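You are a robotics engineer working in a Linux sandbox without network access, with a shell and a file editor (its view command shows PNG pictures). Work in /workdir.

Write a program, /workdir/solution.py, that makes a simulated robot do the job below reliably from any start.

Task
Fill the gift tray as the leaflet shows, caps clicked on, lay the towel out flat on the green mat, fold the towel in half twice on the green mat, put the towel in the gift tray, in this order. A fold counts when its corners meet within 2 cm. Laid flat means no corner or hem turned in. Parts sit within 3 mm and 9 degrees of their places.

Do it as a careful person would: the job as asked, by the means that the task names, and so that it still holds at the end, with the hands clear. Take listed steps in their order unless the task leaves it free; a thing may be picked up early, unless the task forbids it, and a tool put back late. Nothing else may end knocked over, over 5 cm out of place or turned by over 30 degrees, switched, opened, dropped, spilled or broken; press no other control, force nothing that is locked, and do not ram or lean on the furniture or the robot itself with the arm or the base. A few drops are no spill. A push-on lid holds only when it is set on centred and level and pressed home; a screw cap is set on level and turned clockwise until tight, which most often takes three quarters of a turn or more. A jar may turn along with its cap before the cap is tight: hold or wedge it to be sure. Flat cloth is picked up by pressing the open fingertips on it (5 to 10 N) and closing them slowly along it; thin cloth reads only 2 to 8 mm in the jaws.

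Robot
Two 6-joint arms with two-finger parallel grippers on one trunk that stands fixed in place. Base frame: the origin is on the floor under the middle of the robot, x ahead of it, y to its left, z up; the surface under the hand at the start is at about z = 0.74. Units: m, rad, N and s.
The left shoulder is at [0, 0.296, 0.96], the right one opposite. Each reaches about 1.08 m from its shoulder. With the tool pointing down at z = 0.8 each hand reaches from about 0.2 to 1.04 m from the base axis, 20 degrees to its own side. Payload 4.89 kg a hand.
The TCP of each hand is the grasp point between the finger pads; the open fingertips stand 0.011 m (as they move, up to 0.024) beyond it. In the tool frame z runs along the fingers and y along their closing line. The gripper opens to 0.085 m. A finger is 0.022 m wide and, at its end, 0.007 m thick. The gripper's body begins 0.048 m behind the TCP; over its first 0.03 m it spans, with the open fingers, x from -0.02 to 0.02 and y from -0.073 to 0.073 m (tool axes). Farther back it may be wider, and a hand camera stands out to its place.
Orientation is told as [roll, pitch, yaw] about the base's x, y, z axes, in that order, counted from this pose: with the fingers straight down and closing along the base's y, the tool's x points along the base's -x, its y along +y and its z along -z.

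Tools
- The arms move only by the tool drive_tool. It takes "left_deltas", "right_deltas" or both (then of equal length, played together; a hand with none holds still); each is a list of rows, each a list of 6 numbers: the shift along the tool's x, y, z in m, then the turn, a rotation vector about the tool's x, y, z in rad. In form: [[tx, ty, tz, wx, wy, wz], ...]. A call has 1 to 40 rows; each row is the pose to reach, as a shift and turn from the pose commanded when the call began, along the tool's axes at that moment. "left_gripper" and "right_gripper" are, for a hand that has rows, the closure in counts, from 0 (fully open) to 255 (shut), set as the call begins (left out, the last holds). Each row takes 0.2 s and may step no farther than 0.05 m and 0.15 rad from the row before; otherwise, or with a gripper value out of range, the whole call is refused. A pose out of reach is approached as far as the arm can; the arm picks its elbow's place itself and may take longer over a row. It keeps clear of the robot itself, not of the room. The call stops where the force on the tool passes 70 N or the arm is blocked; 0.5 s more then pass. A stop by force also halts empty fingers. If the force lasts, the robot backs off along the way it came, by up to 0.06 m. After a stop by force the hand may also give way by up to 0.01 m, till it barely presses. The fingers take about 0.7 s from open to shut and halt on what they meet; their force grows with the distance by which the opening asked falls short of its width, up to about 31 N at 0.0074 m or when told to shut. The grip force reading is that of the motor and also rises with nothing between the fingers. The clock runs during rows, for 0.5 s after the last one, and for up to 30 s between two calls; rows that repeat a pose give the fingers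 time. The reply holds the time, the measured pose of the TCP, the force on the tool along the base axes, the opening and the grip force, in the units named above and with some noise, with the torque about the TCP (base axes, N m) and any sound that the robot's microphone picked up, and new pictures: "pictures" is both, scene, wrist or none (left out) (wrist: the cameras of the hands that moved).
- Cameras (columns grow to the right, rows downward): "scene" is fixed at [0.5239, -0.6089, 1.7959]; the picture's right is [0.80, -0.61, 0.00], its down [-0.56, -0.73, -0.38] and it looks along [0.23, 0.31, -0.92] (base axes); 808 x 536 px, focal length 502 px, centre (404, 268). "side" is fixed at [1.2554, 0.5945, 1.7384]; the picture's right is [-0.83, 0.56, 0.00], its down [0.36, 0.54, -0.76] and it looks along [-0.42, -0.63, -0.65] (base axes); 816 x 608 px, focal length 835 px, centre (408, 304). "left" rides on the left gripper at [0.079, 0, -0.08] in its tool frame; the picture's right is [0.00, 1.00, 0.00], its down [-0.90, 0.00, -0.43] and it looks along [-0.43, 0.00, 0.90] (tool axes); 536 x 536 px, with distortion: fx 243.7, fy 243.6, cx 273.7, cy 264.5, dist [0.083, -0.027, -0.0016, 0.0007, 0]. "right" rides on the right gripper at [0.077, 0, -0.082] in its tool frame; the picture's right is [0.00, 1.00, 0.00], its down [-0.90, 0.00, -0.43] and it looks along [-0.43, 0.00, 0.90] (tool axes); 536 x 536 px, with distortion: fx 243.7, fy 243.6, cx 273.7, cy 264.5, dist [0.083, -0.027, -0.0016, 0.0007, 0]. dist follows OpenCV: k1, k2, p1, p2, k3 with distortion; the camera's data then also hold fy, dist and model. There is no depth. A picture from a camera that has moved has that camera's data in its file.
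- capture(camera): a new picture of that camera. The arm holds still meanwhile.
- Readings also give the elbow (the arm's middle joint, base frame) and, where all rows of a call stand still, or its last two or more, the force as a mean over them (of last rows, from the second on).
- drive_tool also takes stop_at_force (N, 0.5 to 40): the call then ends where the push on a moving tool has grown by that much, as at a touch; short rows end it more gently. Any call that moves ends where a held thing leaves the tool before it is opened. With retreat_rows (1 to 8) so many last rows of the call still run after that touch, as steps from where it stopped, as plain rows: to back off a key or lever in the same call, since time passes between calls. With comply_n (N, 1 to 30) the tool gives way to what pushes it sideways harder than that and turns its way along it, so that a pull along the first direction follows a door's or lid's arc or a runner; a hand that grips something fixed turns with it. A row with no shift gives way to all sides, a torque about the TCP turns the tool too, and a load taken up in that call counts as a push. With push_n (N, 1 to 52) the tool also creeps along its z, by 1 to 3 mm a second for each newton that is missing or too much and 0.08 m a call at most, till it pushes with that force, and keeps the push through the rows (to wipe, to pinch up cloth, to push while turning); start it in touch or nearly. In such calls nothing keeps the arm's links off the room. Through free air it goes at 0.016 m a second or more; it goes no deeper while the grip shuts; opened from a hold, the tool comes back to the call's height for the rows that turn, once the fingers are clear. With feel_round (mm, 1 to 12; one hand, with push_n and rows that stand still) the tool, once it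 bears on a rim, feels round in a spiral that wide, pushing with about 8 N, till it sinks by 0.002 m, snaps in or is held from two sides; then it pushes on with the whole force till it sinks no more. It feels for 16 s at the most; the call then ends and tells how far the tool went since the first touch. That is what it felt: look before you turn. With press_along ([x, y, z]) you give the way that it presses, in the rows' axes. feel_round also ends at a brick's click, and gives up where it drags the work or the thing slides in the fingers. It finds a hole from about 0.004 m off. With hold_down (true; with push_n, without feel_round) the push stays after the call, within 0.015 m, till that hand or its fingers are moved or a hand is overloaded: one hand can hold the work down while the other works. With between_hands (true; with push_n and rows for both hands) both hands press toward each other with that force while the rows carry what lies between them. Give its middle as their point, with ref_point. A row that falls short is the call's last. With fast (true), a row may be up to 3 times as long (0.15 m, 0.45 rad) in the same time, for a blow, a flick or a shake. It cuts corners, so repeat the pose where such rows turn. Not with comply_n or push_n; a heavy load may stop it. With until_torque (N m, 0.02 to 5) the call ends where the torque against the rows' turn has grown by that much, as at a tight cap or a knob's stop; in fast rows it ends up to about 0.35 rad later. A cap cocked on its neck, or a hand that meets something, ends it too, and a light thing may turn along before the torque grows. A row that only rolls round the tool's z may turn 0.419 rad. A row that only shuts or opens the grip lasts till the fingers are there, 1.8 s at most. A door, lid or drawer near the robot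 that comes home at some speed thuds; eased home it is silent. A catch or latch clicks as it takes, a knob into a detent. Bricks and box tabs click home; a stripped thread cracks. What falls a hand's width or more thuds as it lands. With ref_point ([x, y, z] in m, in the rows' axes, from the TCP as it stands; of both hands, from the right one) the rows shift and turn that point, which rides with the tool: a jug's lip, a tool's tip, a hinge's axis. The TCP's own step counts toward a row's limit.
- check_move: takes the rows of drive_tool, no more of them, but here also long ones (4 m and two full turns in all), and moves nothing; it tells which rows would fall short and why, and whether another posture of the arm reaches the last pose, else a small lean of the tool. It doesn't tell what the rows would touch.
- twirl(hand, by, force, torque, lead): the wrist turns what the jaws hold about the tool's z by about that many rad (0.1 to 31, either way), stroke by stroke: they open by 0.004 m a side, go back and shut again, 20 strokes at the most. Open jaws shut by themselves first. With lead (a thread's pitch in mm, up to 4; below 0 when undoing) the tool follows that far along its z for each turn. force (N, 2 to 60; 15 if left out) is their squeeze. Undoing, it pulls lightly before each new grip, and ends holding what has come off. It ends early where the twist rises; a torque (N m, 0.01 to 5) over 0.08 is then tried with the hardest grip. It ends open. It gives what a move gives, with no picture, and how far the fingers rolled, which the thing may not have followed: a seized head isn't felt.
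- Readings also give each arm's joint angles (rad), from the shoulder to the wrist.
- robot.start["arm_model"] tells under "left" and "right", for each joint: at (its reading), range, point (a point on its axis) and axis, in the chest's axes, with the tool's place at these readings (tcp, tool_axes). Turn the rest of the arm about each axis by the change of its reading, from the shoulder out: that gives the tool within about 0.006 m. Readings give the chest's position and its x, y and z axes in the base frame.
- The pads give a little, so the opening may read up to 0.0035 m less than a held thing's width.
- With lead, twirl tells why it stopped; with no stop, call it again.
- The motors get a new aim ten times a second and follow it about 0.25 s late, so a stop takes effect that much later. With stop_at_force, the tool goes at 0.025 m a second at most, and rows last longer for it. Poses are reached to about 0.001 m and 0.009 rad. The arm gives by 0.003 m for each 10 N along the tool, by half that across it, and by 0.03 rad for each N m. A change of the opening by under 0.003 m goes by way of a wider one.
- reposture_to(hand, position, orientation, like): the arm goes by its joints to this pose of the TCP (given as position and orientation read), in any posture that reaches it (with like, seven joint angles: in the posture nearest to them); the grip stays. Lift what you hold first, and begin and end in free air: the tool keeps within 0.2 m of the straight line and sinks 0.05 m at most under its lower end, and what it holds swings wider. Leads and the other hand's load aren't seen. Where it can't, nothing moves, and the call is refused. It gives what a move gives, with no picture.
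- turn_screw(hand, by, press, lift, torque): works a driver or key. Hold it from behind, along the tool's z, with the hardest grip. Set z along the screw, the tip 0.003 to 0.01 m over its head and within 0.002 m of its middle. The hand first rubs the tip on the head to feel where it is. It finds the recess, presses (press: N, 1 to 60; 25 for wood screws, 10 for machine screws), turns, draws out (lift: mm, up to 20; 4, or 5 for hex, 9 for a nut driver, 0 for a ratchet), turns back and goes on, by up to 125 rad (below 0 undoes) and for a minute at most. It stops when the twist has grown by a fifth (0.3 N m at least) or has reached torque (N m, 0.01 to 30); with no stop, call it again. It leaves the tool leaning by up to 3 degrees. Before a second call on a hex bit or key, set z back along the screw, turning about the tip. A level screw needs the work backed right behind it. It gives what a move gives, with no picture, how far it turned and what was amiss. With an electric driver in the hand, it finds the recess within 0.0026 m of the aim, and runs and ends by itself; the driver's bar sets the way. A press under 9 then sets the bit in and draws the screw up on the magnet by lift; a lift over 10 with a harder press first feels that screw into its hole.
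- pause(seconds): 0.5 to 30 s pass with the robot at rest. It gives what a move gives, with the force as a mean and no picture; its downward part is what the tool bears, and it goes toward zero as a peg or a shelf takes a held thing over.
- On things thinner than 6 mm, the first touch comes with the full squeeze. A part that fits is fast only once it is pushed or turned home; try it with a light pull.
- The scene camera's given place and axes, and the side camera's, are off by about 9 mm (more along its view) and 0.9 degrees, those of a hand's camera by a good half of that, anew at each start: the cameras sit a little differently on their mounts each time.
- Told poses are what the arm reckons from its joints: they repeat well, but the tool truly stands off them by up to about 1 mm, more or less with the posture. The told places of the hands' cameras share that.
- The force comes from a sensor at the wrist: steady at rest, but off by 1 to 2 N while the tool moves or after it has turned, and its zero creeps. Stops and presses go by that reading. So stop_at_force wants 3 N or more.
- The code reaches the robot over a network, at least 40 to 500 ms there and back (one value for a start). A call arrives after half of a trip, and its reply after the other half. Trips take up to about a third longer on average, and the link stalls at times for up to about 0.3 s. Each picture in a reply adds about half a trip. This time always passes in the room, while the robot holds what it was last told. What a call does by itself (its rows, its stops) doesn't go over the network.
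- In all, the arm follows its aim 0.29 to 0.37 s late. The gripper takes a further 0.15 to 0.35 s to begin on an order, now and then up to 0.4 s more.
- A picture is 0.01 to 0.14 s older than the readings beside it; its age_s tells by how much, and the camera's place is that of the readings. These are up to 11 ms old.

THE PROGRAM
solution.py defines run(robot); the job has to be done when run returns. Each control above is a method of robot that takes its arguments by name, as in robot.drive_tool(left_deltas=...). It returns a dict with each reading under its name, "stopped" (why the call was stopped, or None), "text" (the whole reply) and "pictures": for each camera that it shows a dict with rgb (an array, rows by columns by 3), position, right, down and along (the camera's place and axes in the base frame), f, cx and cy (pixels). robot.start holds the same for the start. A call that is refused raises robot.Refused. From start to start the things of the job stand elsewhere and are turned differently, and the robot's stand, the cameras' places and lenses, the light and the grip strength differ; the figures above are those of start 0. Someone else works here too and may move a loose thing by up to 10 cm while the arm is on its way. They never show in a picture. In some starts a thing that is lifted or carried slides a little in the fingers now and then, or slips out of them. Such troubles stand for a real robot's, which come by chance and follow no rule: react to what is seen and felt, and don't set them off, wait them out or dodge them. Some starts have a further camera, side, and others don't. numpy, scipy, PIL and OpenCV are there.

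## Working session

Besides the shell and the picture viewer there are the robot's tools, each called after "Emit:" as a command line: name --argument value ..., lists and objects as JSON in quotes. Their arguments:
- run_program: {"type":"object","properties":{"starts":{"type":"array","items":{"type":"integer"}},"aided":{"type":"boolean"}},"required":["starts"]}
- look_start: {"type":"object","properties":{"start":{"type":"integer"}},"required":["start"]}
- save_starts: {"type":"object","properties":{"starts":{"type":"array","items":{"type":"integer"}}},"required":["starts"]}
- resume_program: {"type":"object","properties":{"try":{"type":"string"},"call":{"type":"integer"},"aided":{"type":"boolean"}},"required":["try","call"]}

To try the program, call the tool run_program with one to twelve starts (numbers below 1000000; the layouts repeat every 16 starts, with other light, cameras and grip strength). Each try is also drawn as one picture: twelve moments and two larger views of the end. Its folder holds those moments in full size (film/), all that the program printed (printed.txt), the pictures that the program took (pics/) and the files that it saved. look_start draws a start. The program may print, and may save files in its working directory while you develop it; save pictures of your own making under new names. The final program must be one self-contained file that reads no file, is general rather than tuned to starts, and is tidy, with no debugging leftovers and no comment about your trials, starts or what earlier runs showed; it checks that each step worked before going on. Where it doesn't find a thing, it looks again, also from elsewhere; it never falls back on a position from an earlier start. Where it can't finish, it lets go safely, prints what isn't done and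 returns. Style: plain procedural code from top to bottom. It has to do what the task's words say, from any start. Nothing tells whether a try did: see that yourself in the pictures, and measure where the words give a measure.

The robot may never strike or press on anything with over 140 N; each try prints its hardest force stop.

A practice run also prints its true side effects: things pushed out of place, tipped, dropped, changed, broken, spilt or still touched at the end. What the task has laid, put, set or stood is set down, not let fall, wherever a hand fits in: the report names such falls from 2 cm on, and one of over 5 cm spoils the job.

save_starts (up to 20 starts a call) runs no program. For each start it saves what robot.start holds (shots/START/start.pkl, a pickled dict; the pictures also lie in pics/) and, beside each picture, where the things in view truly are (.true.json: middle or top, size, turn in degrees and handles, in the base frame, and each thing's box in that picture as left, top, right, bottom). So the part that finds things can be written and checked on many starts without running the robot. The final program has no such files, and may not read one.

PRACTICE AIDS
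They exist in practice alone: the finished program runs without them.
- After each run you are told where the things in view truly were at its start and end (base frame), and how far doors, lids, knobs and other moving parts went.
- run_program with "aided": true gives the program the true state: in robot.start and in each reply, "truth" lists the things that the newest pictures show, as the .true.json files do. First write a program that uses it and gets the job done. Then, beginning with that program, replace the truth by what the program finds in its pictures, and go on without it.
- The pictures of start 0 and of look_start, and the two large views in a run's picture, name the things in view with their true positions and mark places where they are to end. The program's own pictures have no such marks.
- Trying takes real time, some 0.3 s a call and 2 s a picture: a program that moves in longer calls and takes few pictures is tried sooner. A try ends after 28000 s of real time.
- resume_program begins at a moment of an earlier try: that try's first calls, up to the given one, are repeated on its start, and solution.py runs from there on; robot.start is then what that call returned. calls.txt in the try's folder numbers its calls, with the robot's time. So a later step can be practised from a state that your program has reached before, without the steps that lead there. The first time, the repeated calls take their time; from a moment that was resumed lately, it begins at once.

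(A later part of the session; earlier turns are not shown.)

```bash
cd /workdir && cat src/fill.py
```

```text
# ---------------------------------------------------------------- moving and looking among the parts

ABOVE_ALL = TABLE + 0.12
SEEN = 0.28
NUDGED = vec(0.002, 0.002, 0.0007, 0.02, 0.02, 0.02)
IN_FINGERS = vec(0.004, 0.0005, 0.004, 0.01, 0.05, 0.01)


def go_to(tool, **options):
    """Bring the empty hand to a pose, by a way that is above all parts."""
    start, things = aim(ARM), obstacles()
    for z in max(start[0][2], tool[0][2], ABOVE_ALL) + np.arange(0.0, 0.2, 0.015):
        way = [(at_height(p, z), stretched_to(ARM, at_height(p, z), axes, 0.004)) for p, axes in (start, tool)]
        if all(hand_gaps(row, 0.085, things, 0.02).min() >= 0.02 for row in straight_rows({ARM: way}, 0.02, 0.1)[ARM]):
            break
    reply = travel({ARM: way + [tool]}, step=0.04, rest=2, pictures="wrist", **options)
    all_truth()
    if reply["stopped"]: show("go_to stopped", ARM)
    return make_view(reply["pictures"][ARM], ARM)


def look_at(point, distance, yaw, lean=0.0):
    """A picture of a place, from as near to this distance as the things around it allow."""
    for extra in np.arange(0.0, 0.15, 0.01):
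        tool = viewpoint(ARM, point, distance + extra, yaw, lean)
        if hand_gaps(tool, 0.085, obstacles(), 0.035).min() >= 0.035:
            break
    return go_to(tool, grips={ARM: 0})


def views_of(point):
    """Two close pictures of a place."""
    out = arm_posture(ARM, point, hand_axes())[0]
    turns = sorted((out - 0.6, out + 0.6), key=lambda yaw: abs(yaw - tilt_and_yaw(ARM, *aim(ARM))[1]))
    return [look_at(point, 0.17, yaw, 0.1) for yaw in turns]


def views_round(point, direction=0.0):
    """Four close pictures of a place, two of them from the ends of a direction."""
    out = arm_posture(ARM, point, hand_axes())[0]
    return [look_at(point + heading(side) * 0.1, 0.16, out + wrap(side + math.pi / 2 - out, math.pi))
            for side in direction + vec(0, 2, 1, 3) * math.pi / 2]


def overview():
    return [look_at(on_mat(x, y), 0.42, 0.0) for x, y in ((0.02, -0.45), (0.02, -0.67))]


def others_than(name):
    return {other: pose for other, pose in state["things"].items() if other != name}


def move_along(name, pose):
    """The tray or the insert is found in a new pose; all that belongs together with it has moved as well."""
    things = state["things"]
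    level = upright(at_height(middle_of(name, pose), things[name][0][2]), bearing(pose[1][:, 0]))
    motion = compose(level, inverse(things[name]))
    for other in ["tray"] + state["seated"]:
        things[other] = compose(motion, things[other])


def survey(wanted):
    """Search the table for the tray, the board and all parts that are not in their places yet."""
    things, views = state["things"], []
    missing = [name for name in THINGS if name not in state["seated"]]
    last_seen = {name: [things.pop(name)] for name in missing[1:] if name in things}
    for spots in ([(0.08, -0.36, 0.0), (-0.12, -0.4, 0.0), (-0.14, -0.56, 0.5), (-0.14, -0.72, 0.0), (0.0, -0.66, -0.6),
                   (0.1, -0.74, 0.0), (0.14, -0.64, -0.7), (0.1, -0.56, 0.0)],
                  [(x, y, -0.3) for x, y in ((0, -0.3), (-0.18, -0.48), (-0.18, -0.66), (-0.08, -0.8), (0.14, -0.8), (0.2, -0.6))]):
        views += [look_at(on_mat(x, y), 0.31, yaw) for x, y, yaw in spots]
        for name in list(missing):
            others = {} if name == "tray" else others_than(name)
            pose, score = best_fit(name, first_guesses(name, views, others) + last_seen.get(name, []), views, others)
            dev_compare("search", name, pose, [round(f[1], 2) for f in state["dev_fits"]])
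            if score > SEEN:
                missing.remove(name)
                things.setdefault(name, upright(at_height(pose[0], TABLE), bearing(pose[1][:, 0])) if name in FLAT_THINGS else pose)
                if name == "tray":
                    move_along(name, pose)
                    things["leaflet"] = things.get("leaflet") or find_leaflet(views, pose)
        if not set(missing) & set(wanted):
            break
    things.update({name: last_seen[name][0] for name in missing if name in last_seen})
    keep("survey", ([slim(v) for v in views], state["mat"], state["mount"], all_truth()))


def measure_seat(name):
    """Look closely at the place of a part and measure the tray, or the insert in it, anew; returns the views."""
    anchor = "insert" if state["seated"] else "tray"
    for _ in range(3):
        if anchor in state["things"]:
            views = views_of(seat_of(name)[0] + UP * SEATS[name][2])
            pose, score = fit_pose(anchor, state["things"][anchor], views, LEVEL, others_than(anchor), (8, 4, 2, 2))
            dev_compare("seat", anchor, pose, round(score, 2))
            if score > 0.45:
                move_along(anchor, pose)
                return views
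        survey(["tray"])
    raise GiveUp("the %s is not to be found" % anchor)


def is_seen_at_seat(name, views):
    """Whether a part shows in its place or a little above it; its pose is noted then."""
    seat, others = seat_of(name), others_than(name)
    sunk, score = fit_pose(name, seat, views, NUDGED, others, (4, 3, 2, 2))
    fits = [fit_pose(name, raised(seat, SEATS[name][2] * share), views, FREE, others, (5, 3, 2, 2)) for share in (0.5, 1.0)]
    pose, score = max(fits + [(sunk, score + 0.1)], key=lambda fit: fit[1])
    dev_compare("in place?", name, pose, round(score, 2), ((middle_of(name, pose) - middle_of(name, seat)) * 1000).round(1))
    keep("placed_" + name, ([slim(v) for v in views], all_truth(), state["things"]))
    if score > 0.5:
        state["things"][name] = pose
    return score > 0.5


def is_in_place(name):
    """Whether a part, as it was last seen, is level and as deep in its place as it goes."""
    pose, seat = state["things"][name], seat_of(name)
    offset = middle_of(name, pose) - middle_of(name, seat)
    twist = wrap(bearing(pose[1][:, 0]) - bearing(seat[1][:, 0]), 2 * math.pi / GRIPS[name][4])
    return norm(offset) < 0.006 and offset[2] < 0.0035 and max(tilt_of(pose), abs(twist)) < 0.14


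def measure_part(name):
    """Measure a loose part from close by where it was last seen; returns whether it is there."""
    pose, others = state["things"][name], others_than(name)
    if tilt_of(pose) > 1.0 or name == "card":
        views = views_round(middle_of(name, pose), bearing(max(pose[1].T[::2], key=lambda axis: norm(axis[:2]))))
    else:
        views = views_of(middle_of(name, pose))
    pose, score = settle(name, pose, views, others)
    keep("locate_" + name, ([slim(v) for v in views], all_truth(), state["things"]))
    dev_compare("locate", name, right_way_round(name, pose, views), round(score, 2))
    if score > SEEN:
        state["things"][name] = right_way_round(name, pose, views)
    return score > SEEN


def find_near(name, spots):
    """Seek a part, whichever way up, at one spot after another."""
    others, fits = others_than(name), [(None, 0.0)]
    for spot in spots:
        views = views_round(at_height(spot, floor_under(spot, others) + 0.01))
        guesses = first_guesses(name, views, others) if name == "insert" else guesses_near(name, spot, views, others)
        fits.append(best_fit(name, guesses, views, others))
        keep("fallen_" + name, ([slim(v) for v in views], all_truth(), state["things"], spot))
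        dev_compare("fallen", name, fits[-1][0], [round(float(f[1]), 2) for f in state["dev_fits"]])
        if fits[-1][1] > 0.48:
            break
    pose, score = max(fits, key=lambda fit: fit[1])
    if score > SEEN:
        state["things"][name] = pose


def locate(name, searches):
    """Measure a loose part, after one search upon another till it is there."""
    for search in searches + ["everywhere", "changed", "near", "everywhere"]:
        if search == "everywhere":
            survey([name])
        elif search == "near" and name in state["things"]:
            find_near(name, [at_height(middle_of(name, state["things"][name]), TABLE)])
        elif search == "changed" and "before" in state:
            before, taken_from = state["before"]
            find_near(name, sorted(changed_spots(before, overview()), key=lambda spot: norm((spot - taken_from)[:2]) < 0.03))
        if name in state["things"] and measure_part(name):
            return
    raise GiveUp("the %s is nowhere to be seen" % name)


# ---------------------------------------------------------------- handling the parts

def check_hold(name, width):
    if abs(opening(ARM) - width) > min(0.004, 0.6 * width):
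        show("not held", ARM)
        raise Slipped("the %s is not in the fingers" % name)


def seen_in_hand(name, grasp, view):
    """The pose of the held part in the tool's frame, as one picture shows it."""
    point, axes = compose(view["tool"], inverse(grasp))
    fits = [fit_pose(name, (point + view["tool"][1] @ vec(x, 0, z), axes), [view], IN_FINGERS, others_than(name), (5, 3, 2, 2), view["tool"][1])
            for x in (-0.003, 0, 0.003) for z in (-0.003, 0, 0.003)]
    pose, score = max(fits, key=lambda fit: fit[1])
    dev_compare("expected", name, (point, axes))
    dev_compare("in hand", name, pose, round(score, 2))
    keep("hand_" + name, (slim(view), all_truth(), state["things"], (point, axes)))
    return compose(inverse(view["tool"]), pose)


def pick(name, width, grasp, doubt):
    """Close the fingers on a part; returns how it looks in them. With doubt, the hand first sees that it is still there."""
    pose, things = state["things"][name], obstacles(name)
    tool = compose(pose, grasp)
    play = next((play for play in (0.016, 0.012) if hand_gaps(tool, width + play, things).min() > 0.001), PLAY)
    view = go_to(backed(tool, way_in(name, grasp)), grips={ARM: counts(width + play)})
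    score = fit_pose(name, pose, [view], NUDGED, others_than(name), (4, 3, 2))[1]
    dev_compare("hover", name, pose, round(score, 2))
    if doubt and score < 0.2:
        raise Slipped("the %s is no longer where it was" % name)
    move(ARM, *tool, step=0.005, stop_at_force=5, rest=2)
    show("at " + name, ARM)
    if norm(measured(ARM)[0] - tool[0]) > 0.004:
        raise Slipped("the fingers have met something")
    if name == "card" and width == CARD_WIDTH:
        shift(ARM, -UP * 0.005, step=0.001, stop_at_force=3)
        show("touched", ARM)
    view = make_view(set_grip(ARM, 255, pictures="wrist")["pictures"][ARM], ARM)
    show("shut", ARM); all_truth()
    check_hold(name, width)
    return seen_in_hand(name, grasp, view)


def carry(name, width, grasp, goal):
    """Carry the held part low, by way of the tray's big compartment, to a pose; returns the picture from there."""
    things, start, end = obstacles(name), aim(ARM), compose(goal, grasp)
    points = np.vstack([hand_points(round(width, 3)), relative(grasp, skin(name))])
    aside = state["things"]["tray"][1][:, 0] * max(0.0, relative(state["things"]["tray"], goal[0])[0] - 0.05)
    if norm((end[0] - start[0])[:2]) < 0.06:
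        aside = np.zeros(3)
    rows = [start] + straight_rows({ARM: [start, (end[0] - aside, end[1]), end]}, 0.012, 0.08)[ARM]

    def row_at(row, z):
        return at_height(row[0], z), stretched_to(ARM, at_height(row[0], z), row[1], 0.002)

    lowest = np.array([next(z for z in np.arange(TABLE + 0.012 - (points @ row[1][2]).min(), 2.0, 0.005)
                            if gaps(placed(row_at(row, z), points), things, 0.01).min() >= 0.01) for row in rows])
    lowest[0], lowest[-1] = max(lowest[0], start[0][2]), max(lowest[-1], end[0][2])
    order = np.arange(len(rows))
    heights = (lowest - 0.01 * np.maximum(np.abs(order[:, None] - order) - 1, 0)).max(axis=1)
    way = [row_at(row, z) for row, z in zip(rows, heights)] + [end]
    dev_drop(name, way, width)
    reply = travel({ARM: way}, step=0.016, rest=2, pictures="wrist")
    show("carried", ARM); all_truth()
    check_hold(name, width)
    if reply["stopped"]:
        raise Slipped("the hand was stopped on its way")
    return make_view(reply["pictures"][ARM], ARM)


def release(name, width, grasp):
    set_grip(ARM, counts(width + PLAY), rows=4)
    move(ARM, *backed(aim(ARM), way_in(name, grasp)), step=0.012)


def set_down(name, width, grasp, goal):
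    """Bring the held part to a pose on a floor and leave it there."""
    carry(name, width, grasp, raised(goal, 0.012))
    shift(ARM, -UP * 0.018, step=0.003, stop_at_force=4)
    show("set down", ARM)
    check_hold(name, width)
    state["things"][name] = goal
    release(name, width, grasp)


def press(force, **options):
    return set_grip(ARM, 255, rows=8, push_n=force, press_along=[float(x) for x in -aim(ARM)[1][2]], **options)


def slide_in(name, width, grasp, first_seen):
    """Bring the held part into its place, feeling for it where it stops on the rim; returns whether it went in."""
    depth = SEATS[name][2]
    view = carry(name, width, grasp, raised(seat_of(name), depth + 0.008))
    for attempt in range(3):
        seen = seen_in_hand(name, grasp, view)
        slid = middle_of(name, seen) - middle_of(name, first_seen)
        held = inverse(grasp)[0] + slid * (norm(slid) > 0.0015), inverse(grasp)[1]
        print("   slid", (slid * 1000).round(1), "turned", np.degrees(turn_between(first_seen[1], seen[1])).round(1))
        if name != "insert":
            others = dict(others_than("insert"), **{name: compose(view["tool"], seen)})
            pose, score = fit_pose("insert", state["things"]["insert"], [view], LEVEL, others, (8, 4, 2, 2))
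            dev_compare("anchor", "insert", pose, round(score, 2))
            if score < 0.2:
                return False
            if attempt or norm(pose[0] - state["things"]["insert"][0]) > 0.003:
                move_along("insert", pose)
        tool = compose(seat_of(name), inverse(held))
        move(ARM, *raised(tool, depth + 0.005), rest=1)
        state["snapped"] = False
        move(ARM, *raised(tool, -0.005), step=0.003, stop_at_force=6)
        touch = measured(ARM)[0][2] - tool[0][2]
        for feel in ({}, {"feel_round": 3 + attempt}, None):
            check_hold(name, width)
            height = measured(ARM)[0][2] - tool[0][2]
            show("down %.4f" % height, ARM)
            if state["snapped"] if name in CLICKING else height < max(min(0.005, depth / 2), touch - 0.7 * depth):
                return True
            if feel is not None:
                press(14 if name in CLICKING else 8, **feel)
        if name in CLICKING and height < 0.003:
            return True
        view = make_view(move(ARM, *raised(tool, depth + 0.008), step=0.008, rest=2, pictures="wrist")["pictures"][ARM], ARM)
        check_hold(name, width)
    return False


def press_home(name):
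    """Press a lid or cap that sits level on its neck with the shut fingertips, till it clicks."""
    top = placed(state["things"][name], UP * SHAPES[name]["height"])
    tools = [fingertip_pose(top, stretched_to(ARM, top + UP * 0.06, hand_axes(yaw), 0.005)) for yaw in ANY_YAW]
    tool = min(tools, key=lambda tool: awkwardness(tool, 0.0, 0.02, obstacles(name)) if tool[1][2, 2] < -0.9 else math.inf)
    go_to(raised(tool, 0.015), grips={ARM: 255})
    move(ARM, *raised(tool, -0.005), step=0.003, stop_at_force=5)
    press(32)
    show("pressed home", ARM)
    shift(ARM, UP * 0.03, step=0.012)


def transfer(name, doubt):
    """Take a part and put it in its place, or else where it can be taken better; returns whether it went in."""
    pose = state["things"][name]
    goal, plan = seat_of(name), plan_seating(name, pose)
    seating = plan is not None
    if not seating:
        goal, plan = plan_stopover(name, pose)
        print("   stopover", np.round(goal[1][:, 2], 2))
    _, width, taking, leaving = plan
    print("   plan %.1f" % plan[0], width, "take", compose(pose, taking)[1][:, 2].round(2), "leave", compose(goal, leaving)[1][:, 2].round(2))
    state["before"] = overview(), middle_of(name, pose)
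    first_seen = pick(name, width, taking, doubt)
    state.update(lifted=True, snapped=False)
    if seating and slide_in(name, width, leaving, compose(first_seen, compose(taking, inverse(leaving)))):
        state["things"][name] = seat_of(name)
        release(name, width, leaving)
        return True
    set_down(name, width, *((taking, pose) if seating else (leaving, goal)))
    return False


def free_hand():
    """After a mishap: set down what may still be in the fingers, open them a little and draw back."""
    if opening(ARM) > 0.0012 and state["lifted"]:
        shift(ARM, UP * (TABLE - aim(ARM)[0][2]), step=0.004, stop_at_force=4)
    set_grip(ARM, counts(opening(ARM) + PLAY), rows=4)
    point, axes = backed(aim(ARM), 0.05)
    move(ARM, point, stretched_to(ARM, point, axes, 0.004), step=0.015, rest=10)


def fit_part(name):
    """Bring a part into its place, anew until it is seen to sit there, and a lid or cap until it has clicked."""
    searches, doubt, went_in, presses = ["there"], True, False, 0
    for _ in range(10):
        views = measure_seat(name)
        if not (went_in and is_seen_at_seat(name, views)):
            locate(name, searches)
        if is_in_place(name):
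            if name not in CLICKING or state["snapped"] or presses == 2:
                return state["seated"].append(name)
            press_home(name)
            went_in, presses = True, presses + 1
            continue
        try:
            went_in = state["lifted"] = False
            went_in = transfer(name, doubt)
            searches, doubt = ["changed"] if went_in else ["there", "near", "changed"], True
        except Slipped as trouble:
            print("SLIP", trouble)
            free_hand()
            searches = ["changed"] if state["lifted"] else ["there", "changed"] if doubt else ["near"]
            doubt = state["lifted"] or not doubt
    raise GiveUp("the %s does not sit in its place" % name)
```

```bash
cd /workdir && cat src/motion.py src/grasp.py
```

```text
import functools
import math

import cv2
import numpy as np
from scipy import fft, ndimage, optimize, spatial
from scipy.spatial.transform import Rotation

# ---------------------------------------------------------------- geometry

TABLE = 0.74
UP = np.array([0.0, 0.0, 1.0])
TOOL_DOWN = np.diag([-1.0, 1.0, -1.0])
HANDS = ("left", "right")
SHOULDERS = {"left": np.array([0.06, 0.42, 0.96]), "right": np.array([0.06, -0.42, 0.96])}
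UPPER_ARM, FOREARM = 0.425, 0.392
CAMERA_PLACE = np.array([0.078, 0.0, -0.081])
MAT_SIZE = np.array([0.35, 0.47])

state = {}


class GiveUp(Exception):
    """A step could not be finished."""


class Slipped(Exception):
    """A try has gone wrong and is to be made again."""


def vec(*values):
    return np.array(values, float)


def unit(v):
    return np.asarray(v, float) / (np.linalg.norm(v) + 1e-12)


def norm(v):
    return float(np.linalg.norm(v))


def wrap(angle, period=2 * math.pi):
    return (angle + period / 2) % period - period / 2


def heading(angle):
    return vec(math.cos(angle), math.sin(angle), 0.0)


def bearing(v):
    return math.atan2(v[1], v[0])


def at_height(point, z):
    return vec(point[0], point[1], z)


def turn(rotation_vector):
    return Rotation.from_rotvec(rotation_vector).as_matrix()


def turn_between(a, b):
    """Rotation vector, in base axes, that takes the axes a to the axes b."""
    return Rotation.from_matrix(b @ a.T).as_rotvec()


def hand_axes(yaw=0.0, lean=0.0):
    """Tool axes with a level closing line; a positive lean points the fingers away from the camera's side."""
    return turn(UP * yaw) @ turn([0.0, -lean, 0.0]) @ TOOL_DOWN


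def tip_length(opening):
    """How far the fingertips stand beyond the TCP; they swing on an arc as they close."""
    return float(np.interp(opening, [0.0, 0.009, 0.025, 0.045, 0.065, 0.085],
                           [0.0238, 0.0241, 0.0236, 0.0214, 0.0175, 0.0108]))


def fingertip_pose(tip, axes, width=0.0):
    return tip - axes[:, 2] * tip_length(width), axes


def counts(opening):
    return int(np.clip(round(255 * (1 - opening / 0.085)), 0, 255))


# ---------------------------------------------------------------- what the arms can reach

def arm_posture(hand, point, axes):
    """Heading of the arm, spare length of the arm, angle of the last joint and place of the first wrist joint."""
    side = 1.0 if hand == "left" else -1.0
    wrist = point - 0.242 * axes[:, 2] - SHOULDERS[hand]
    direction = bearing(wrist) + side * math.asin(min(1.0, 0.134 / norm(wrist[:2])))
    across = heading(direction + math.pi / 2)
    link = unit(np.cross(axes[:, 2], across))
    first_wrist = wrist - 0.1 * link
    first_wrist -= across * (first_wrist @ across)
    roll = math.atan2(link @ axes[:, 1], -link @ axes[:, 0])
    return direction, UPPER_ARM + FOREARM - norm(first_wrist), roll, first_wrist + SHOULDERS[hand]


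def wrist_bend(hand, point, axes):
    """Angle of the first wrist joint, which comes to its end when the hand is near and points ahead."""
    direction, _, _, first_wrist = arm_posture(hand, point, axes)
    arm = first_wrist - SHOULDERS[hand]
    link = np.cross(axes[:, 2], heading(direction + math.pi / 2))
    forearm = math.acos(min(1.0, (arm @ arm + FOREARM ** 2 - UPPER_ARM ** 2) / (2 * norm(arm) * FOREARM)))
    return math.atan2(arm @ heading(direction), arm[2]) + forearm + math.atan2(link[2], link @ heading(direction))


def in_reach(hand, point, axes, spare=0.008):
    _, length, roll, first_wrist = arm_posture(hand, point, axes)
    return length > spare and abs(roll) < 2.98 and first_wrist[2] > TABLE + 0.11


def tilt_and_yaw(hand, point, axes):
    """Split tool axes into a tilt off the plumb line and a yaw that the last joint can take."""
    swing = np.cross(-UP, axes[:, 2])
    tilt = unit(swing) * math.atan2(norm(swing), -axes[2, 2])
    direction = arm_posture(hand, point, axes)[0]
    return tilt, direction + wrap(bearing(-(turn(-tilt) @ axes)[:, 0]) - direction)


# ---------------------------------------------------------------- moving the arms

def note(reply):
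    state["reply"] = reply
    state["snapped"] |= "snap" in str(reply.get("heard"))
    return reply


def reading(hand, name):
    return np.array(state["reply"][hand + "_" + name], float)


def measured(hand):
    return reading(hand, "position"), Rotation.from_euler("xyz", reading(hand, "orientation")).as_matrix() @ TOOL_DOWN


def opening(hand):
    return float(reading(hand, "opening"))


def aim(hand):
    """The pose that the hand was last told to take."""
    return state["aim"][hand]


def drive(poses, grips=None, **options):
    """Play absolute poses, one per row, as calls of drive_tool; ends early when a call is stopped."""
    length = len(next(iter(poses.values())))
    for first in range(0, length, 40):
        arguments = dict(options)
        for hand, rows in poses.items():
            p0, r0 = aim(hand)
            arguments[hand + "_deltas"] = [
                [float(x) for x in np.r_[r0.T @ (p - p0), r0.T @ turn_between(r0, r)]] for p, r in rows[first:first + 40]]
            if grips and hand in grips:
                arguments[hand + "_gripper"] = grips[hand]
        reply = note(state["robot"].drive_tool(**arguments))
        for hand, rows in poses.items():
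            p, r = rows[first:first + 40][-1]
            seen_p, seen_r = measured(hand)
            yielded = reply["stopped"] or "push_n" in options or "comply_n" in options
            lost = norm(seen_p - p) > 0.006 or norm(turn_between(seen_r, r)) > 0.04
            state["aim"][hand] = (seen_p, seen_r) if yielded or lost else (p, r)
        if reply["stopped"]:
            break
    return reply


def straight_rows(paths, step=0.045, turn_step=0.13):
    """Rows in straight lines through the poses of each hand, all hands in step; the first pose is left out."""
    def coordinates(hand, point, axes):
        point = np.asarray(point, float)
        tilt, yaw = tilt_and_yaw(hand, point, axes)
        return np.r_[point, tilt, yaw]

    rows = {hand: [] for hand in paths}
    stops = np.array([[coordinates(hand, *pose) for pose in path] for hand, path in paths.items()]).swapaxes(0, 1)
    for here, legs in zip(stops, np.diff(stops, axis=0)):
        count = int(max(max(norm(leg[:3]) / step, norm(leg[3:]) / turn_step) for leg in legs)) + 1
        for hand, start, leg in zip(paths, here, legs):
            rows[hand] += [(c[:3], turn(c[3:6]) @ hand_axes(c[6])) for c in np.linspace(start, start + leg, count + 1)[1:]]
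    return rows


def travel(paths, step=0.045, turn_step=0.13, rest=0, grips=None, **options):
    """Take the hands through their waypoints and hold them for some rows at the last."""
    rows = straight_rows({hand: [aim(hand)] + list(path) for hand, path in paths.items()}, step, turn_step)
    return drive({hand: rows[hand] + rows[hand][-1:] * rest for hand in paths}, grips, **options)


def move(hand, point, axes=None, grip=None, **options):
    axes = aim(hand)[1] if axes is None else axes
    return travel({hand: [(point, axes)]}, grips=None if grip is None else {hand: grip}, **options)


def shift(hand, offset, **options):
    return move(hand, aim(hand)[0] + offset, **options)


def set_grip(hand, grip, rows=5, **options):
    return drive({hand: [aim(hand)] * rows}, {hand: grip}, **options)


def begin(robot):
    state.clear()
    state.update(robot=robot, reply=robot.start, mount={}, flip={}, things={}, seated=[], snapped=False)
    state["aim"] = {hand: measured(hand) for hand in HANDS}


def stretched_to(hand, point, axes, spare=0.025):
    """These axes, tilted away from the shoulder just as far as the arm needs to get to the point."""
    across = heading(arm_posture(hand, point, axes)[0] + math.pi / 2)
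    for tilt in np.arange(0.0, 1.2, 0.04):
        tilted = turn(-across * tilt) @ axes
        if arm_posture(hand, point, tilted)[1] > spare:
            break
    return tilted


# ---------------------------------------------------------------- choosing how to hold a part

ARM = "right"
POCKET_DEPTHS = {"card": 0.018, "case": 0.007, "tin": 0.012, "bottle": 0.022}
# For each part: what it goes in or on, its place there, and how far it slides in.
SEATS = {
    "insert": ("tray", upright((0.137, 0, TRAY_FLOOR), -math.pi / 2), 0.018),
    "lid": ("tin", upright((0, 0, 0.026)), 0.006),
    "cap": ("bottle", upright((0, 0, 0.0625)), 0.018),
    **{name: ("insert", upright((POCKETS[name], 0, 0.032 - depth)), depth) for name, depth in POCKET_DEPTHS.items()},
}
# For each part: its width between the fingers, the stretch of its height that they may bear on when it is in its
# place, the yaws at which they can close on it, and in how many ways it can be turned in its place.
ANY_YAW = np.arange(24) * math.pi / 12
GRIPS = {
    "insert": (0.055, 0.0205, 0.032, ANY_YAW[::12], 1),
    "tin": (0.034, 0.0145, 0.027, ANY_YAW, 24),
    "bottle": (0.026, 0.034, 0.06, ANY_YAW, 24),
    "lid": (0.0355, 0.0022, 0.012, ANY_YAW, 24),
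    "cap": (0.0255, 0.005, 0.023, ANY_YAW, 24),
    "card": (0.003, 0.03, 0.052, ANY_YAW[6::12], 2),
    "case": (0.0345, 0.009, 0.017, ANY_YAW[::6], 1),
}
CARD_WIDTH = 0.044
PLAY = 0.007


@functools.lru_cache(None)
def hand_points(width):
    """Points all over the gripper, its camera and the wrist, in tool axes."""
    boxes = gripper_boxes(width) + [(vec(0.04, -0.016, -0.115), vec(0.1, 0.016, -0.068)),
                                    (vec(-0.066, -0.02, -0.12), vec(-0.04, 0.02, -0.07)),
                                    (vec(-0.045, -0.045, -0.3), vec(0.045, 0.045, -0.15))]
    return np.vstack([box_points(low, high, max(0.004, norm(high - low) / 10)) for low, high in boxes])


def hand_gaps(tool, width, things, limit=0.012):
    return gaps(placed(tool, hand_points(round(width, 3))), things, limit)


def obstacles(without=None):
    things = dict(state["things"], table=upright(on_mat(0, 0)))
    return {name: pose for name, pose in things.items() if name != without}


def raised(pose, height):
    return pose[0] + UP * height, pose[1]


def backed(pose, distance):
    return pose[0] - pose[1][:, 2] * distance, pose[1]


def grasps(width, yaws, lean, height, bite, skew=0.0):
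    """Tool poses in a part's own frame, one for each yaw; the fingertips go past a point on its axis by bite."""
    every = [hand_axes(yaw, lean) @ turn([skew, 0, 0]) for yaw in yaws]
    return [(UP * height + axes[:, 2] * (bite - tip_length(width)), axes) for axes in every]


def seating_holds(name, pose):
    """The ways (extra cost, width, grasps) to hold a part that keep the fingers off what it goes into."""
    width, low, high, yaws, _ = GRIPS[name]
    holds = []
    for lean in np.arange(-11, 12) * 0.1:
        tip = low + 0.011 * abs(math.sin(lean))
        for most in (0.008, 0.001)[:1 + (tilt_of(pose) > 0.3)]:
            bite = min(most, (high - tip) / 2 / math.cos(lean))
            holds.append((30 * (0.008 - most), width, grasps(width, yaws, lean, tip + bite * math.cos(lean), bite)))
    return holds + (card_edge_holds(0.046) if name == "card" else [])


def card_edge_holds(height):
    """Holds on the card's narrow sides, so shallow that they serve where it lies flat: a corner of each finger bears at height."""
    leans = np.radians([side * angle for side in (1, -1) for angle in range(50, 135, 5)])
    return [(1.0 + 2 * abs(cos), CARD_WIDTH, grasps(CARD_WIDTH, ANY_YAW[::12], lean, height - 0.011 * math.copysign(1, cos) / sin,
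                                                  (0.0003 - 0.011 * abs(cos)) / sin))
            for lean, cos, sin in zip(leans, np.cos(leans), np.abs(np.sin(leans)))]


def loose_holds(name, pose):
    """More ways to hold a part, from all sides, that will do for moving it to a better place."""
    width, _, high, yaws, _ = GRIPS[name]
    if name == "card":
        return seating_holds(name, pose) + card_edge_holds(0.026)
    return [(100 * (0.008 - bite) + 15 * abs(skew), width, grasps(width, yaws, lean, high / 2, bite, skew))
            for lean in ANY_YAW for bite in (0.008, 0.003, -0.002) + (() if name in ROUND else (-0.008,))
            for skew in (0.0,) + (() if name in ROUND else (-0.2, 0.2, -0.3, 0.3, -0.4, 0.4))]


def squared(grasp):
    """The grasp that a skewed one becomes, as the part's flat sides settle against the pads."""
    axes = turn(unit(np.cross(UP, grasp[1][:, 1])) * math.asin(grasp[1][2, 1])) @ grasp[1]
    return grasp[0] + (grasp[1] - axes)[:, 2] * 0.015, axes


def way_in(name, grasp):
    """How far behind a grasp the fingers are clear of the part."""
    local = relative(grasp, skin(name))
    return 0.03 - local[np.abs(local[:, 0]) < 0.02, 2].min(initial=0.02)


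def awkwardness(tool, width, lift, things):
    """A cost for taking or leaving a part in this tool pose; inf if it can't be."""
    if tool[1][2, 2] > -0.35 or not all(in_reach(ARM, *pose, spare=0.004) and wrist_bend(ARM, *pose) < 4.72
                                        for pose in (tool, raised(tool, lift), backed(tool, 0.04))):
        return math.inf
    room = hand_gaps(tool, width + PLAY, things)
    _, spare, roll, wrist = arm_posture(ARM, *raised(tool, lift))
    if room.min() < -0.001 or gaps(np.array([wrist, backed(tool, 0.242)[0]]), things, 0.07).min() < 0.07:
        return math.inf
    return np.sum((1 - room / 0.012) ** 2) + 3 * (room.min() < 0.001) + 4 * (1 + tool[1][2, 2]) + 0.02 * roll ** 2 + 20 * max(0.0, 0.03 - spare)


def ways_to_take(name, pose, holds):
    """Those holds that can be taken on a part in this pose, with the cost for each of their grasps."""
    things = obstacles(name)
    costs = [[extra + awkwardness(compose(pose, grasp), width, 0.02, things) for grasp in every] for extra, width, every in holds]
    return [(taking, width, every) for taking, (_, width, every) in zip(costs, holds) if min(taking) < math.inf]


def plan_transfer(name, takings, goal, lift, ways):
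    """The best (cost, width, grasp for taking, grasp for leaving) to bring a part to a goal, or None."""
    things, plans = obstacles(name), []
    for taking, width, every in takings:
        settled = [squared(grasp) for grasp in every]
        leaving = [awkwardness(compose(goal, grasp), width, lift, things) for grasp in settled]
        plans += [(taking[i] + leaving[k], width, every[i], settled[k])
                  for i in range(len(every)) for k in range(len(every)) if (i - k) * ways % len(every) == 0]
    return min((plan for plan in plans if plan[0] < math.inf), key=lambda plan: plan[0], default=None)


def seat_of(name):
    base, place, _ = SEATS[name]
    return compose(state["things"][base], place)


def plan_seating(name, pose):
    takings = ways_to_take(name, pose, seating_holds(name, pose))
    return plan_transfer(name, takings, seat_of(name), SEATS[name][2] + 0.006, GRIPS[name][4])


def plan_stopover(name, pose):
    """Where no one grasp serves: a pose in the tray's big compartment, and the plan for getting the part there."""
    takings = ways_to_take(name, pose, loose_holds(name, pose))
    spot = placed(state["things"]["tray"], (-0.04, 0, TRAY_FLOOR))
    standing = [turn(UP * yaw) for yaw in ANY_YAW[::24 if name in ROUND else 2]]
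    lying = [] if name == "insert" else [turn(UP * yaw) @ turn([0, math.pi / 2, 0]) for yaw in ANY_YAW[::3]]
    for group in (standing, lying):
        options = []
        for axes in group:
            stop = resting(name, spot, axes)
            if gaps(corners_of(name, raised(stop, 0.013)), obstacles(name)).min() > 0.01:
                plan = plan_transfer(name, takings, stop, 0.02, GRIPS[name][4] if group is standing else 24)
                if plan:
                    options.append((plan[0] + (plan_seating(name, stop) or [30.0])[0], stop, plan))
        if options:
            return min(options, key=lambda option: option[0])[1:]
    raise Slipped("the fingers cannot get at the " + name)
```

```bash
cd /workdir && cat src/shapes.py src/e5.py
```

```text
# ---------------------------------------------------------------- shapes; a pose is a pair (point, axes)

def placed(pose, points):
    return np.asarray(points, float) @ pose[1].T + pose[0]


def relative(pose, points):
    return (np.asarray(points, float) - pose[0]) @ pose[1]


def compose(first, second):
    return placed(first, second[0]), first[1] @ second[1]


def inverse(pose):
    return -pose[1].T @ pose[0], pose[1].T


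def upright(point, yaw=0.0):
    return np.array(point, float), turn(UP * yaw)


def tilt_of(pose):
    return math.acos(np.clip(pose[1][2, 2], -1, 1))


def ring(length, width, z, corner=0.0, x=0.0, y=0.0):
    """A level rectangle with rounded corners, counter-clockwise from above."""
    centres = rectangle(vec(x, y, z), length / 2 - corner, width / 2 - corner)
    arc = np.linspace(0, math.pi / 2, 2 + int(corner * 600)) if corner else [0.0]
    return np.array([centre + corner * heading(k * math.pi / 2 + a) for k, centre in enumerate(centres) for a in arc])


def circle(diameter, z, x=0.0):
    return ring(diameter, diameter, z, diameter / 2, x)


def convex(points):
    """A convex solid as its corners and its face planes."""
    hull = spatial.ConvexHull(points)
    return np.asarray(points)[hull.vertices], np.unique(hull.equations.round(5), axis=0)


def block(length, width, low, high, corner=0.0, bevel=0.0, x=0.0, y=0.0):
    levels = ((low, bevel), (low + bevel, 0.0), (high - bevel, 0.0), (high, bevel))
    return convex(np.vstack([ring(length - 2 * cut, width - 2 * cut, z, max(corner - cut, 0.0), x, y) for z, cut in levels]))


def drum(diameter, low, high, bevel):
    return block(diameter, diameter, low, high, diameter / 2, bevel)


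def box(low, high):
    corners = np.stack(np.meshgrid(*zip(low, high)), axis=-1).reshape(-1, 3)
    return corners, np.vstack([np.column_stack([np.eye(3), -high]), np.column_stack([-np.eye(3), low])])


# Each thing has its origin under its middle. Marks are the lines that show on it from above, and its tint is the
# colour of its top, as colour_ratios gives it, against the grey of the table.
TRAY_FLOOR = 0.006
BOARD_TOP = 0.011
CARD_HOLDER = vec(-0.148, -0.035, BOARD_TOP)
POCKETS = {"card": -0.076, "case": -0.0401, "tin": 0.0114, "bottle": 0.061}
SHAPES = {
    "tray": {"height": 0.024, "marks": [ring(0.345, 0.198, 0.024), ring(0.331, 0.184, 0.024)],
             "solids": [block(0.345, 0.198, 0.0, TRAY_FLOOR), block(0.006, 0.198, 0.0, 0.016, x=0.104)]
             + [block(0.345, 0.007, 0.0, 0.024, y=side * 0.0955) for side in (1, -1)]
             + [block(0.007, 0.198, 0.0, 0.024, x=side * 0.169) for side in (1, -1)]},
    "board": {"height": BOARD_TOP, "marks": [ring(0.34, 0.15, BOARD_TOP)],
              "solids": [block(0.34, 0.15, 0.0, BOARD_TOP), block(0.014, 0.056, 0.0, 0.02, x=CARD_HOLDER[0], y=CARD_HOLDER[1])]},
    "insert": {"height": 0.032, "tint": (0.21, -0.3), "solids": [block(0.181, 0.055, 0.0, 0.032)],
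               "marks": [ring(0.1813, 0.0552, 0.032, 0.003), ring(0.0036, 0.0451, 0.032, x=POCKETS["card"]),
                         ring(0.0371, 0.0371, 0.032, x=POCKETS["case"]), circle(0.0354, 0.032, POCKETS["tin"]),
                         circle(0.0272, 0.032, POCKETS["bottle"])]},
    "bottle": {"height": 0.08, "tint": (0.0, 0.0), "marks": [circle(0.0118, 0.08)],
               "solids": [drum(0.026, 0.0, 0.062, 0.0018), drum(0.0185, 0.05, 0.068, 0.001), drum(0.0118, 0.06, 0.08, 0.0003)]},
    "card": {"height": 0.052, "tint": (0.06, -0.12), "marks": [ring(0.003, 0.044, 0.052)],
             "solids": [block(0.003, 0.044, 0.0, 0.052)]},
    "case": {"height": 0.018, "tint": (0.38, 0.69), "solids": [block(0.0345, 0.0345, 0.0, 0.018, 0.007, 0.002)],
             "marks": [ring(0.0335, 0.0335, 0.0172, 0.0065), ring(0.0101, 0.0101, 0.018, y=-0.0108)]},
    "lid": {"height": 0.012, "tint": (0.17, 0.36), "marks": [circle(0.0347, 0.012)], "solids": [drum(0.0355, 0.0, 0.012, 0.0005)]},
    "cap": {"height": 0.023, "tint": (0.17, 0.36), "marks": [circle(0.025, 0.023)], "solids": [drum(0.0255, 0.0, 0.023, 0.0004)]},
    "tin": {"height": 0.032, "tint": (0.0, 0.05), "marks": [circle(0.028, 0.032)],
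            "solids": [drum(0.034, 0.0, 0.028, 0.0016), drum(0.0284, 0.02, 0.032, 0.0005)]},
}
THINGS = tuple(SHAPES)
SHAPES["leaflet"] = {"solids": [convex([(x, y, z) for y in (0, 0.43) for x, z in ((0, 0), (0.21, 0), (0.098, 0.27))])]}
SHAPES["table"] = {"solids": [block(3.0, 3.0, -1.0, 0.0)]}
FLAT_THINGS = ("tray", "board")
PURPLE = ("case", "lid", "cap")
ROUND = ("bottle", "tin", "lid", "cap")
CLICKING = ("lid", "cap")


def middle_of(name, pose):
    return placed(pose, UP * SHAPES[name]["height"] / 2)


def posed_about_middle(name, middle, axes):
    return middle - axes[:, 2] * SHAPES[name]["height"] / 2, axes


def turned_about_middle(name, pose, rotation_vector):
    """The pose after a turn that is given in the thing's own axes."""
    return posed_about_middle(name, middle_of(name, pose), pose[1] @ turn(rotation_vector))


def corners_of(name, pose):
    return placed(pose, np.vstack([corners for corners, _ in SHAPES[name]["solids"]]))


def half_sizes(name):
    return SHAPES[name]["solids"][0][0].max(axis=0)[:2]


@functools.lru_cache(None)
def bounds(name):
    corners = corners_of(name, upright((0, 0, 0)))
    return corners.min(axis=0), corners.max(axis=0)


@functools.lru_cache(None)
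def skin(name):
    """Points all over a part, in its own frame."""
    points = box_points(*bounds(name), 0.004)
    if name in ROUND:
        points[:, :2] *= np.minimum(1.0, half_sizes(name)[0] / (np.linalg.norm(points[:, :2], axis=1, keepdims=True) + 1e-9))
    return points


def depth_inside(name, pose, points):
    """How deep points lie inside a thing; below zero they are at least that far outside."""
    local = relative(pose, points)
    return np.max([-(local @ planes[:, :3].T + planes[:, 3]).max(axis=-1) for _, planes in SHAPES[name]["solids"]], axis=0)


def gaps(points, things, limit=0.012):
    """How far some points stay from each thing, up to a limit."""
    found = [limit]
    for name, pose in things.items():
        low, high = bounds(name)
        local = relative(pose, points)
        near = points[((local > low - limit) & (local < high + limit)).all(axis=1)]
        found.append(min(limit, -depth_inside(name, pose, near).max()) if len(near) else limit)
    return np.array(found)


def hidden(points, eye, planes, margin):
    """Which points a convex solid, grown by margin, hides from the eye."""
    outside = points @ planes[:, :3].T + planes[:, 3] - margin
    rate = (eye - points) @ planes[:, :3].T
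    crossing = -outside / np.where(np.abs(rate) < 1e-9, 1e-9, rate)
    enter = np.where(rate <= -1e-9, crossing, 0.0).max(axis=1)
    leave = np.where(rate > -1e-9, crossing, 1.0).min(axis=1)
    return np.maximum(enter, 0.0) < leave


# ---------------------------------------------------------------- fitting a shape to pictures

def features(view):
    """Keep with a view its picture, smoothed and with a fourth channel for purple, and the gripper as it stood."""
    if "smooth" not in view:
        smooth = cv2.GaussianBlur(view["rgb"].astype(np.float32), (0, 0), 0.6)
        view["smooth"] = np.dstack([smooth, cv2.GaussianBlur(smooth @ np.float32([1.1, -2.0, 0.9]), (0, 0), 0.8)])
        view["frame"] = np.pad(np.ones(np.array(smooth.shape[:2]) - 6, np.uint8), 3)
        view["free"] = free_pixels(view)
        tints = np.dstack(colour_ratios(view["rgb"]))
        grey = (np.linalg.norm(tints, axis=2) < 0.25) & (smooth[..., 1] > 50) & (view["free"] > 0)
        view["tints"] = tints - (np.median(tints[grey], axis=0) if grey.any() else 0.0)
        view["gripper"] = [box(*corners) for corners in gripper_boxes(view["opening"])]
    return view


def visible_edges(name, pose, view, others):
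    """Points and tangents, a few pixels apart, on those edges of a thing that the camera has in sight."""
    shape = SHAPES[name]
    eye = relative(pose, view["place"])
    loops = list(shape["marks"]) if eye[2] > shape["height"] else []
    loops += [circle(2 * half_sizes(name)[0], 0.0)] if name in ROUND and eye[2] < 0 else []
    for corners, _ in shape["solids"] if name not in FLAT_THINGS + ("insert",) else []:
        pixels = project(view, placed(pose, corners)).astype(np.float32)
        loops.append(corners[cv2.convexHull(pixels, clockwise=True, returnPoints=False)[:, 0]])
    points, tangents = [np.zeros((0, 3))], [np.zeros((0, 3))]
    for loop in loops:
        legs = np.roll(loop, -1, axis=0) - loop
        pixels = project(view, placed(pose, loop))
        length = np.r_[0, np.cumsum(np.linalg.norm(np.roll(pixels, -1, axis=0) - pixels, axis=1))]
        steps = np.arange(1.0, length[-1], max(2.5, length[-1] / 150))
        leg = np.searchsorted(length, steps) - 1
        points.append(loop[leg] + legs[leg] * ((steps - length[leg]) / np.diff(length)[leg])[:, None])
        tangents.append(legs[leg] / np.linalg.norm(legs[leg], axis=1, keepdims=True))
    points, tangents = np.vstack(points), np.vstack(tangents) @ pose[1].T
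    covered = np.zeros(len(points), bool)
    for _, planes in shape["solids"]:
        covered |= hidden(points, eye, planes, -0.0004)
    points = placed(pose, points)
    covers = [(view["tool"], view["gripper"], 0.0015)]
    covers += [(others[n], SHAPES[n]["solids"], -0.002 if n in FLAT_THINGS else 0.0015) for n in others if n != name]
    for other, solids, margin in covers:
        local, eye = relative(other, points), relative(other, view["place"])
        for _, planes in solids:
            covered |= hidden(local, eye, planes, margin)
    pixels = project(view, points)
    covered |= (pixels < 3).any(axis=1) | (pixels > np.array(view["frame"].shape[::-1]) - 4).any(axis=1)
    return points[~covered], tangents[~covered]


LEVEL = vec(0.02, 0.02, 0.0002, 0.0005, 0.0005, 0.3)
FREE = vec(0.02, 0.02, 0.01, 0.2, 0.2, 0.3)


def fit_pose(name, pose, views, spread, others=None, reaches=(3, 2, 2), axes=np.eye(3)):
    """Move a thing's pose till its edges lie on those of the pictures; returns it and the share of edges found.

    spread tells how far it may shift along the given axes and turn about them.
    """
    both = np.kron(np.eye(2), axes)
    moved, score, stiffness = np.zeros(6), 0.0, (both / spread ** 2) @ both.T
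    for reach in reaches:
        centre, rows = middle_of(name, pose), [np.zeros((0, 8))]
        for view in map(features, views):
            points, tangents = visible_edges(name, pose, view, others or {})
            if len(points):
                found, normals, strength = find_edges(view, view["smooth"], view["frame"], points, tangents, reach)
                pixels = project(view, points)
                slope = np.column_stack([np.sum((project(view, points + e * 1e-4) - pixels) * normals, axis=1) / 1e-4
                                         for e in np.eye(3)])
                strength = np.maximum(strength, 0.0) ** 2
                rows.append(np.column_stack([slope, np.cross(points - centre, slope), np.sum((found - pixels) * normals, axis=1),
                                             strength / (strength + 14.0 ** 2)]))
        rows = np.vstack(rows)
        if len(rows) < 20:
            return pose, 0.0
        slopes, misses, trust = rows[:, :6], rows[:, 6], rows[:, 7]
        step = np.zeros(6)
        for width in reach * np.array([1.0, 0.6, 0.4, 0.3, 0.3]):
            weights = trust / (1 + ((misses - slopes @ step) / width) ** 2) ** 2 / width ** 2
            step = np.linalg.solve((slopes.T * weights) @ slopes + stiffness, slopes.T @ (weights * misses) - stiffness @ moved)
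        moved += step
        pose = centre + step[:3] + turn(step[3:]) @ (pose[0] - centre), turn(step[3:]) @ pose[1]
        score = float(np.sum(trust * np.exp(-(misses - slopes @ step) ** 2)) / (len(rows) + 10))
    return pose, score

def run(robot):
    begin(robot)
    park('right')
    park('left')
    state['mat']=rough_mat(look('scene'))
    all_truth()
    rng=np.random.default_rng(int(abs(robot.start['pictures']['scene']['rgb'].astype(int).sum()))%100000)
    for name in GRIPS:
        if rng.random()<DROP_RATE: DROPS[name]=[(rng.uniform(0.1,0.97), 1.0 if name!='insert' and rng.random()<NASTY else 0)]
    print('drops',DROPS)
    calibrate('right')
    survey(THINGS)
    for name in ['insert','tin','bottle','lid','cap','card','case']:
        print('=====',name)
        try: fit_part(name)
        except Exception as e:
            import traceback; print(traceback.format_exc()[-600:])
            if name=='insert': return
            free_hand()
    park('right')
    show('end')
DROP_RATE=0.75; NASTY=0.35
```

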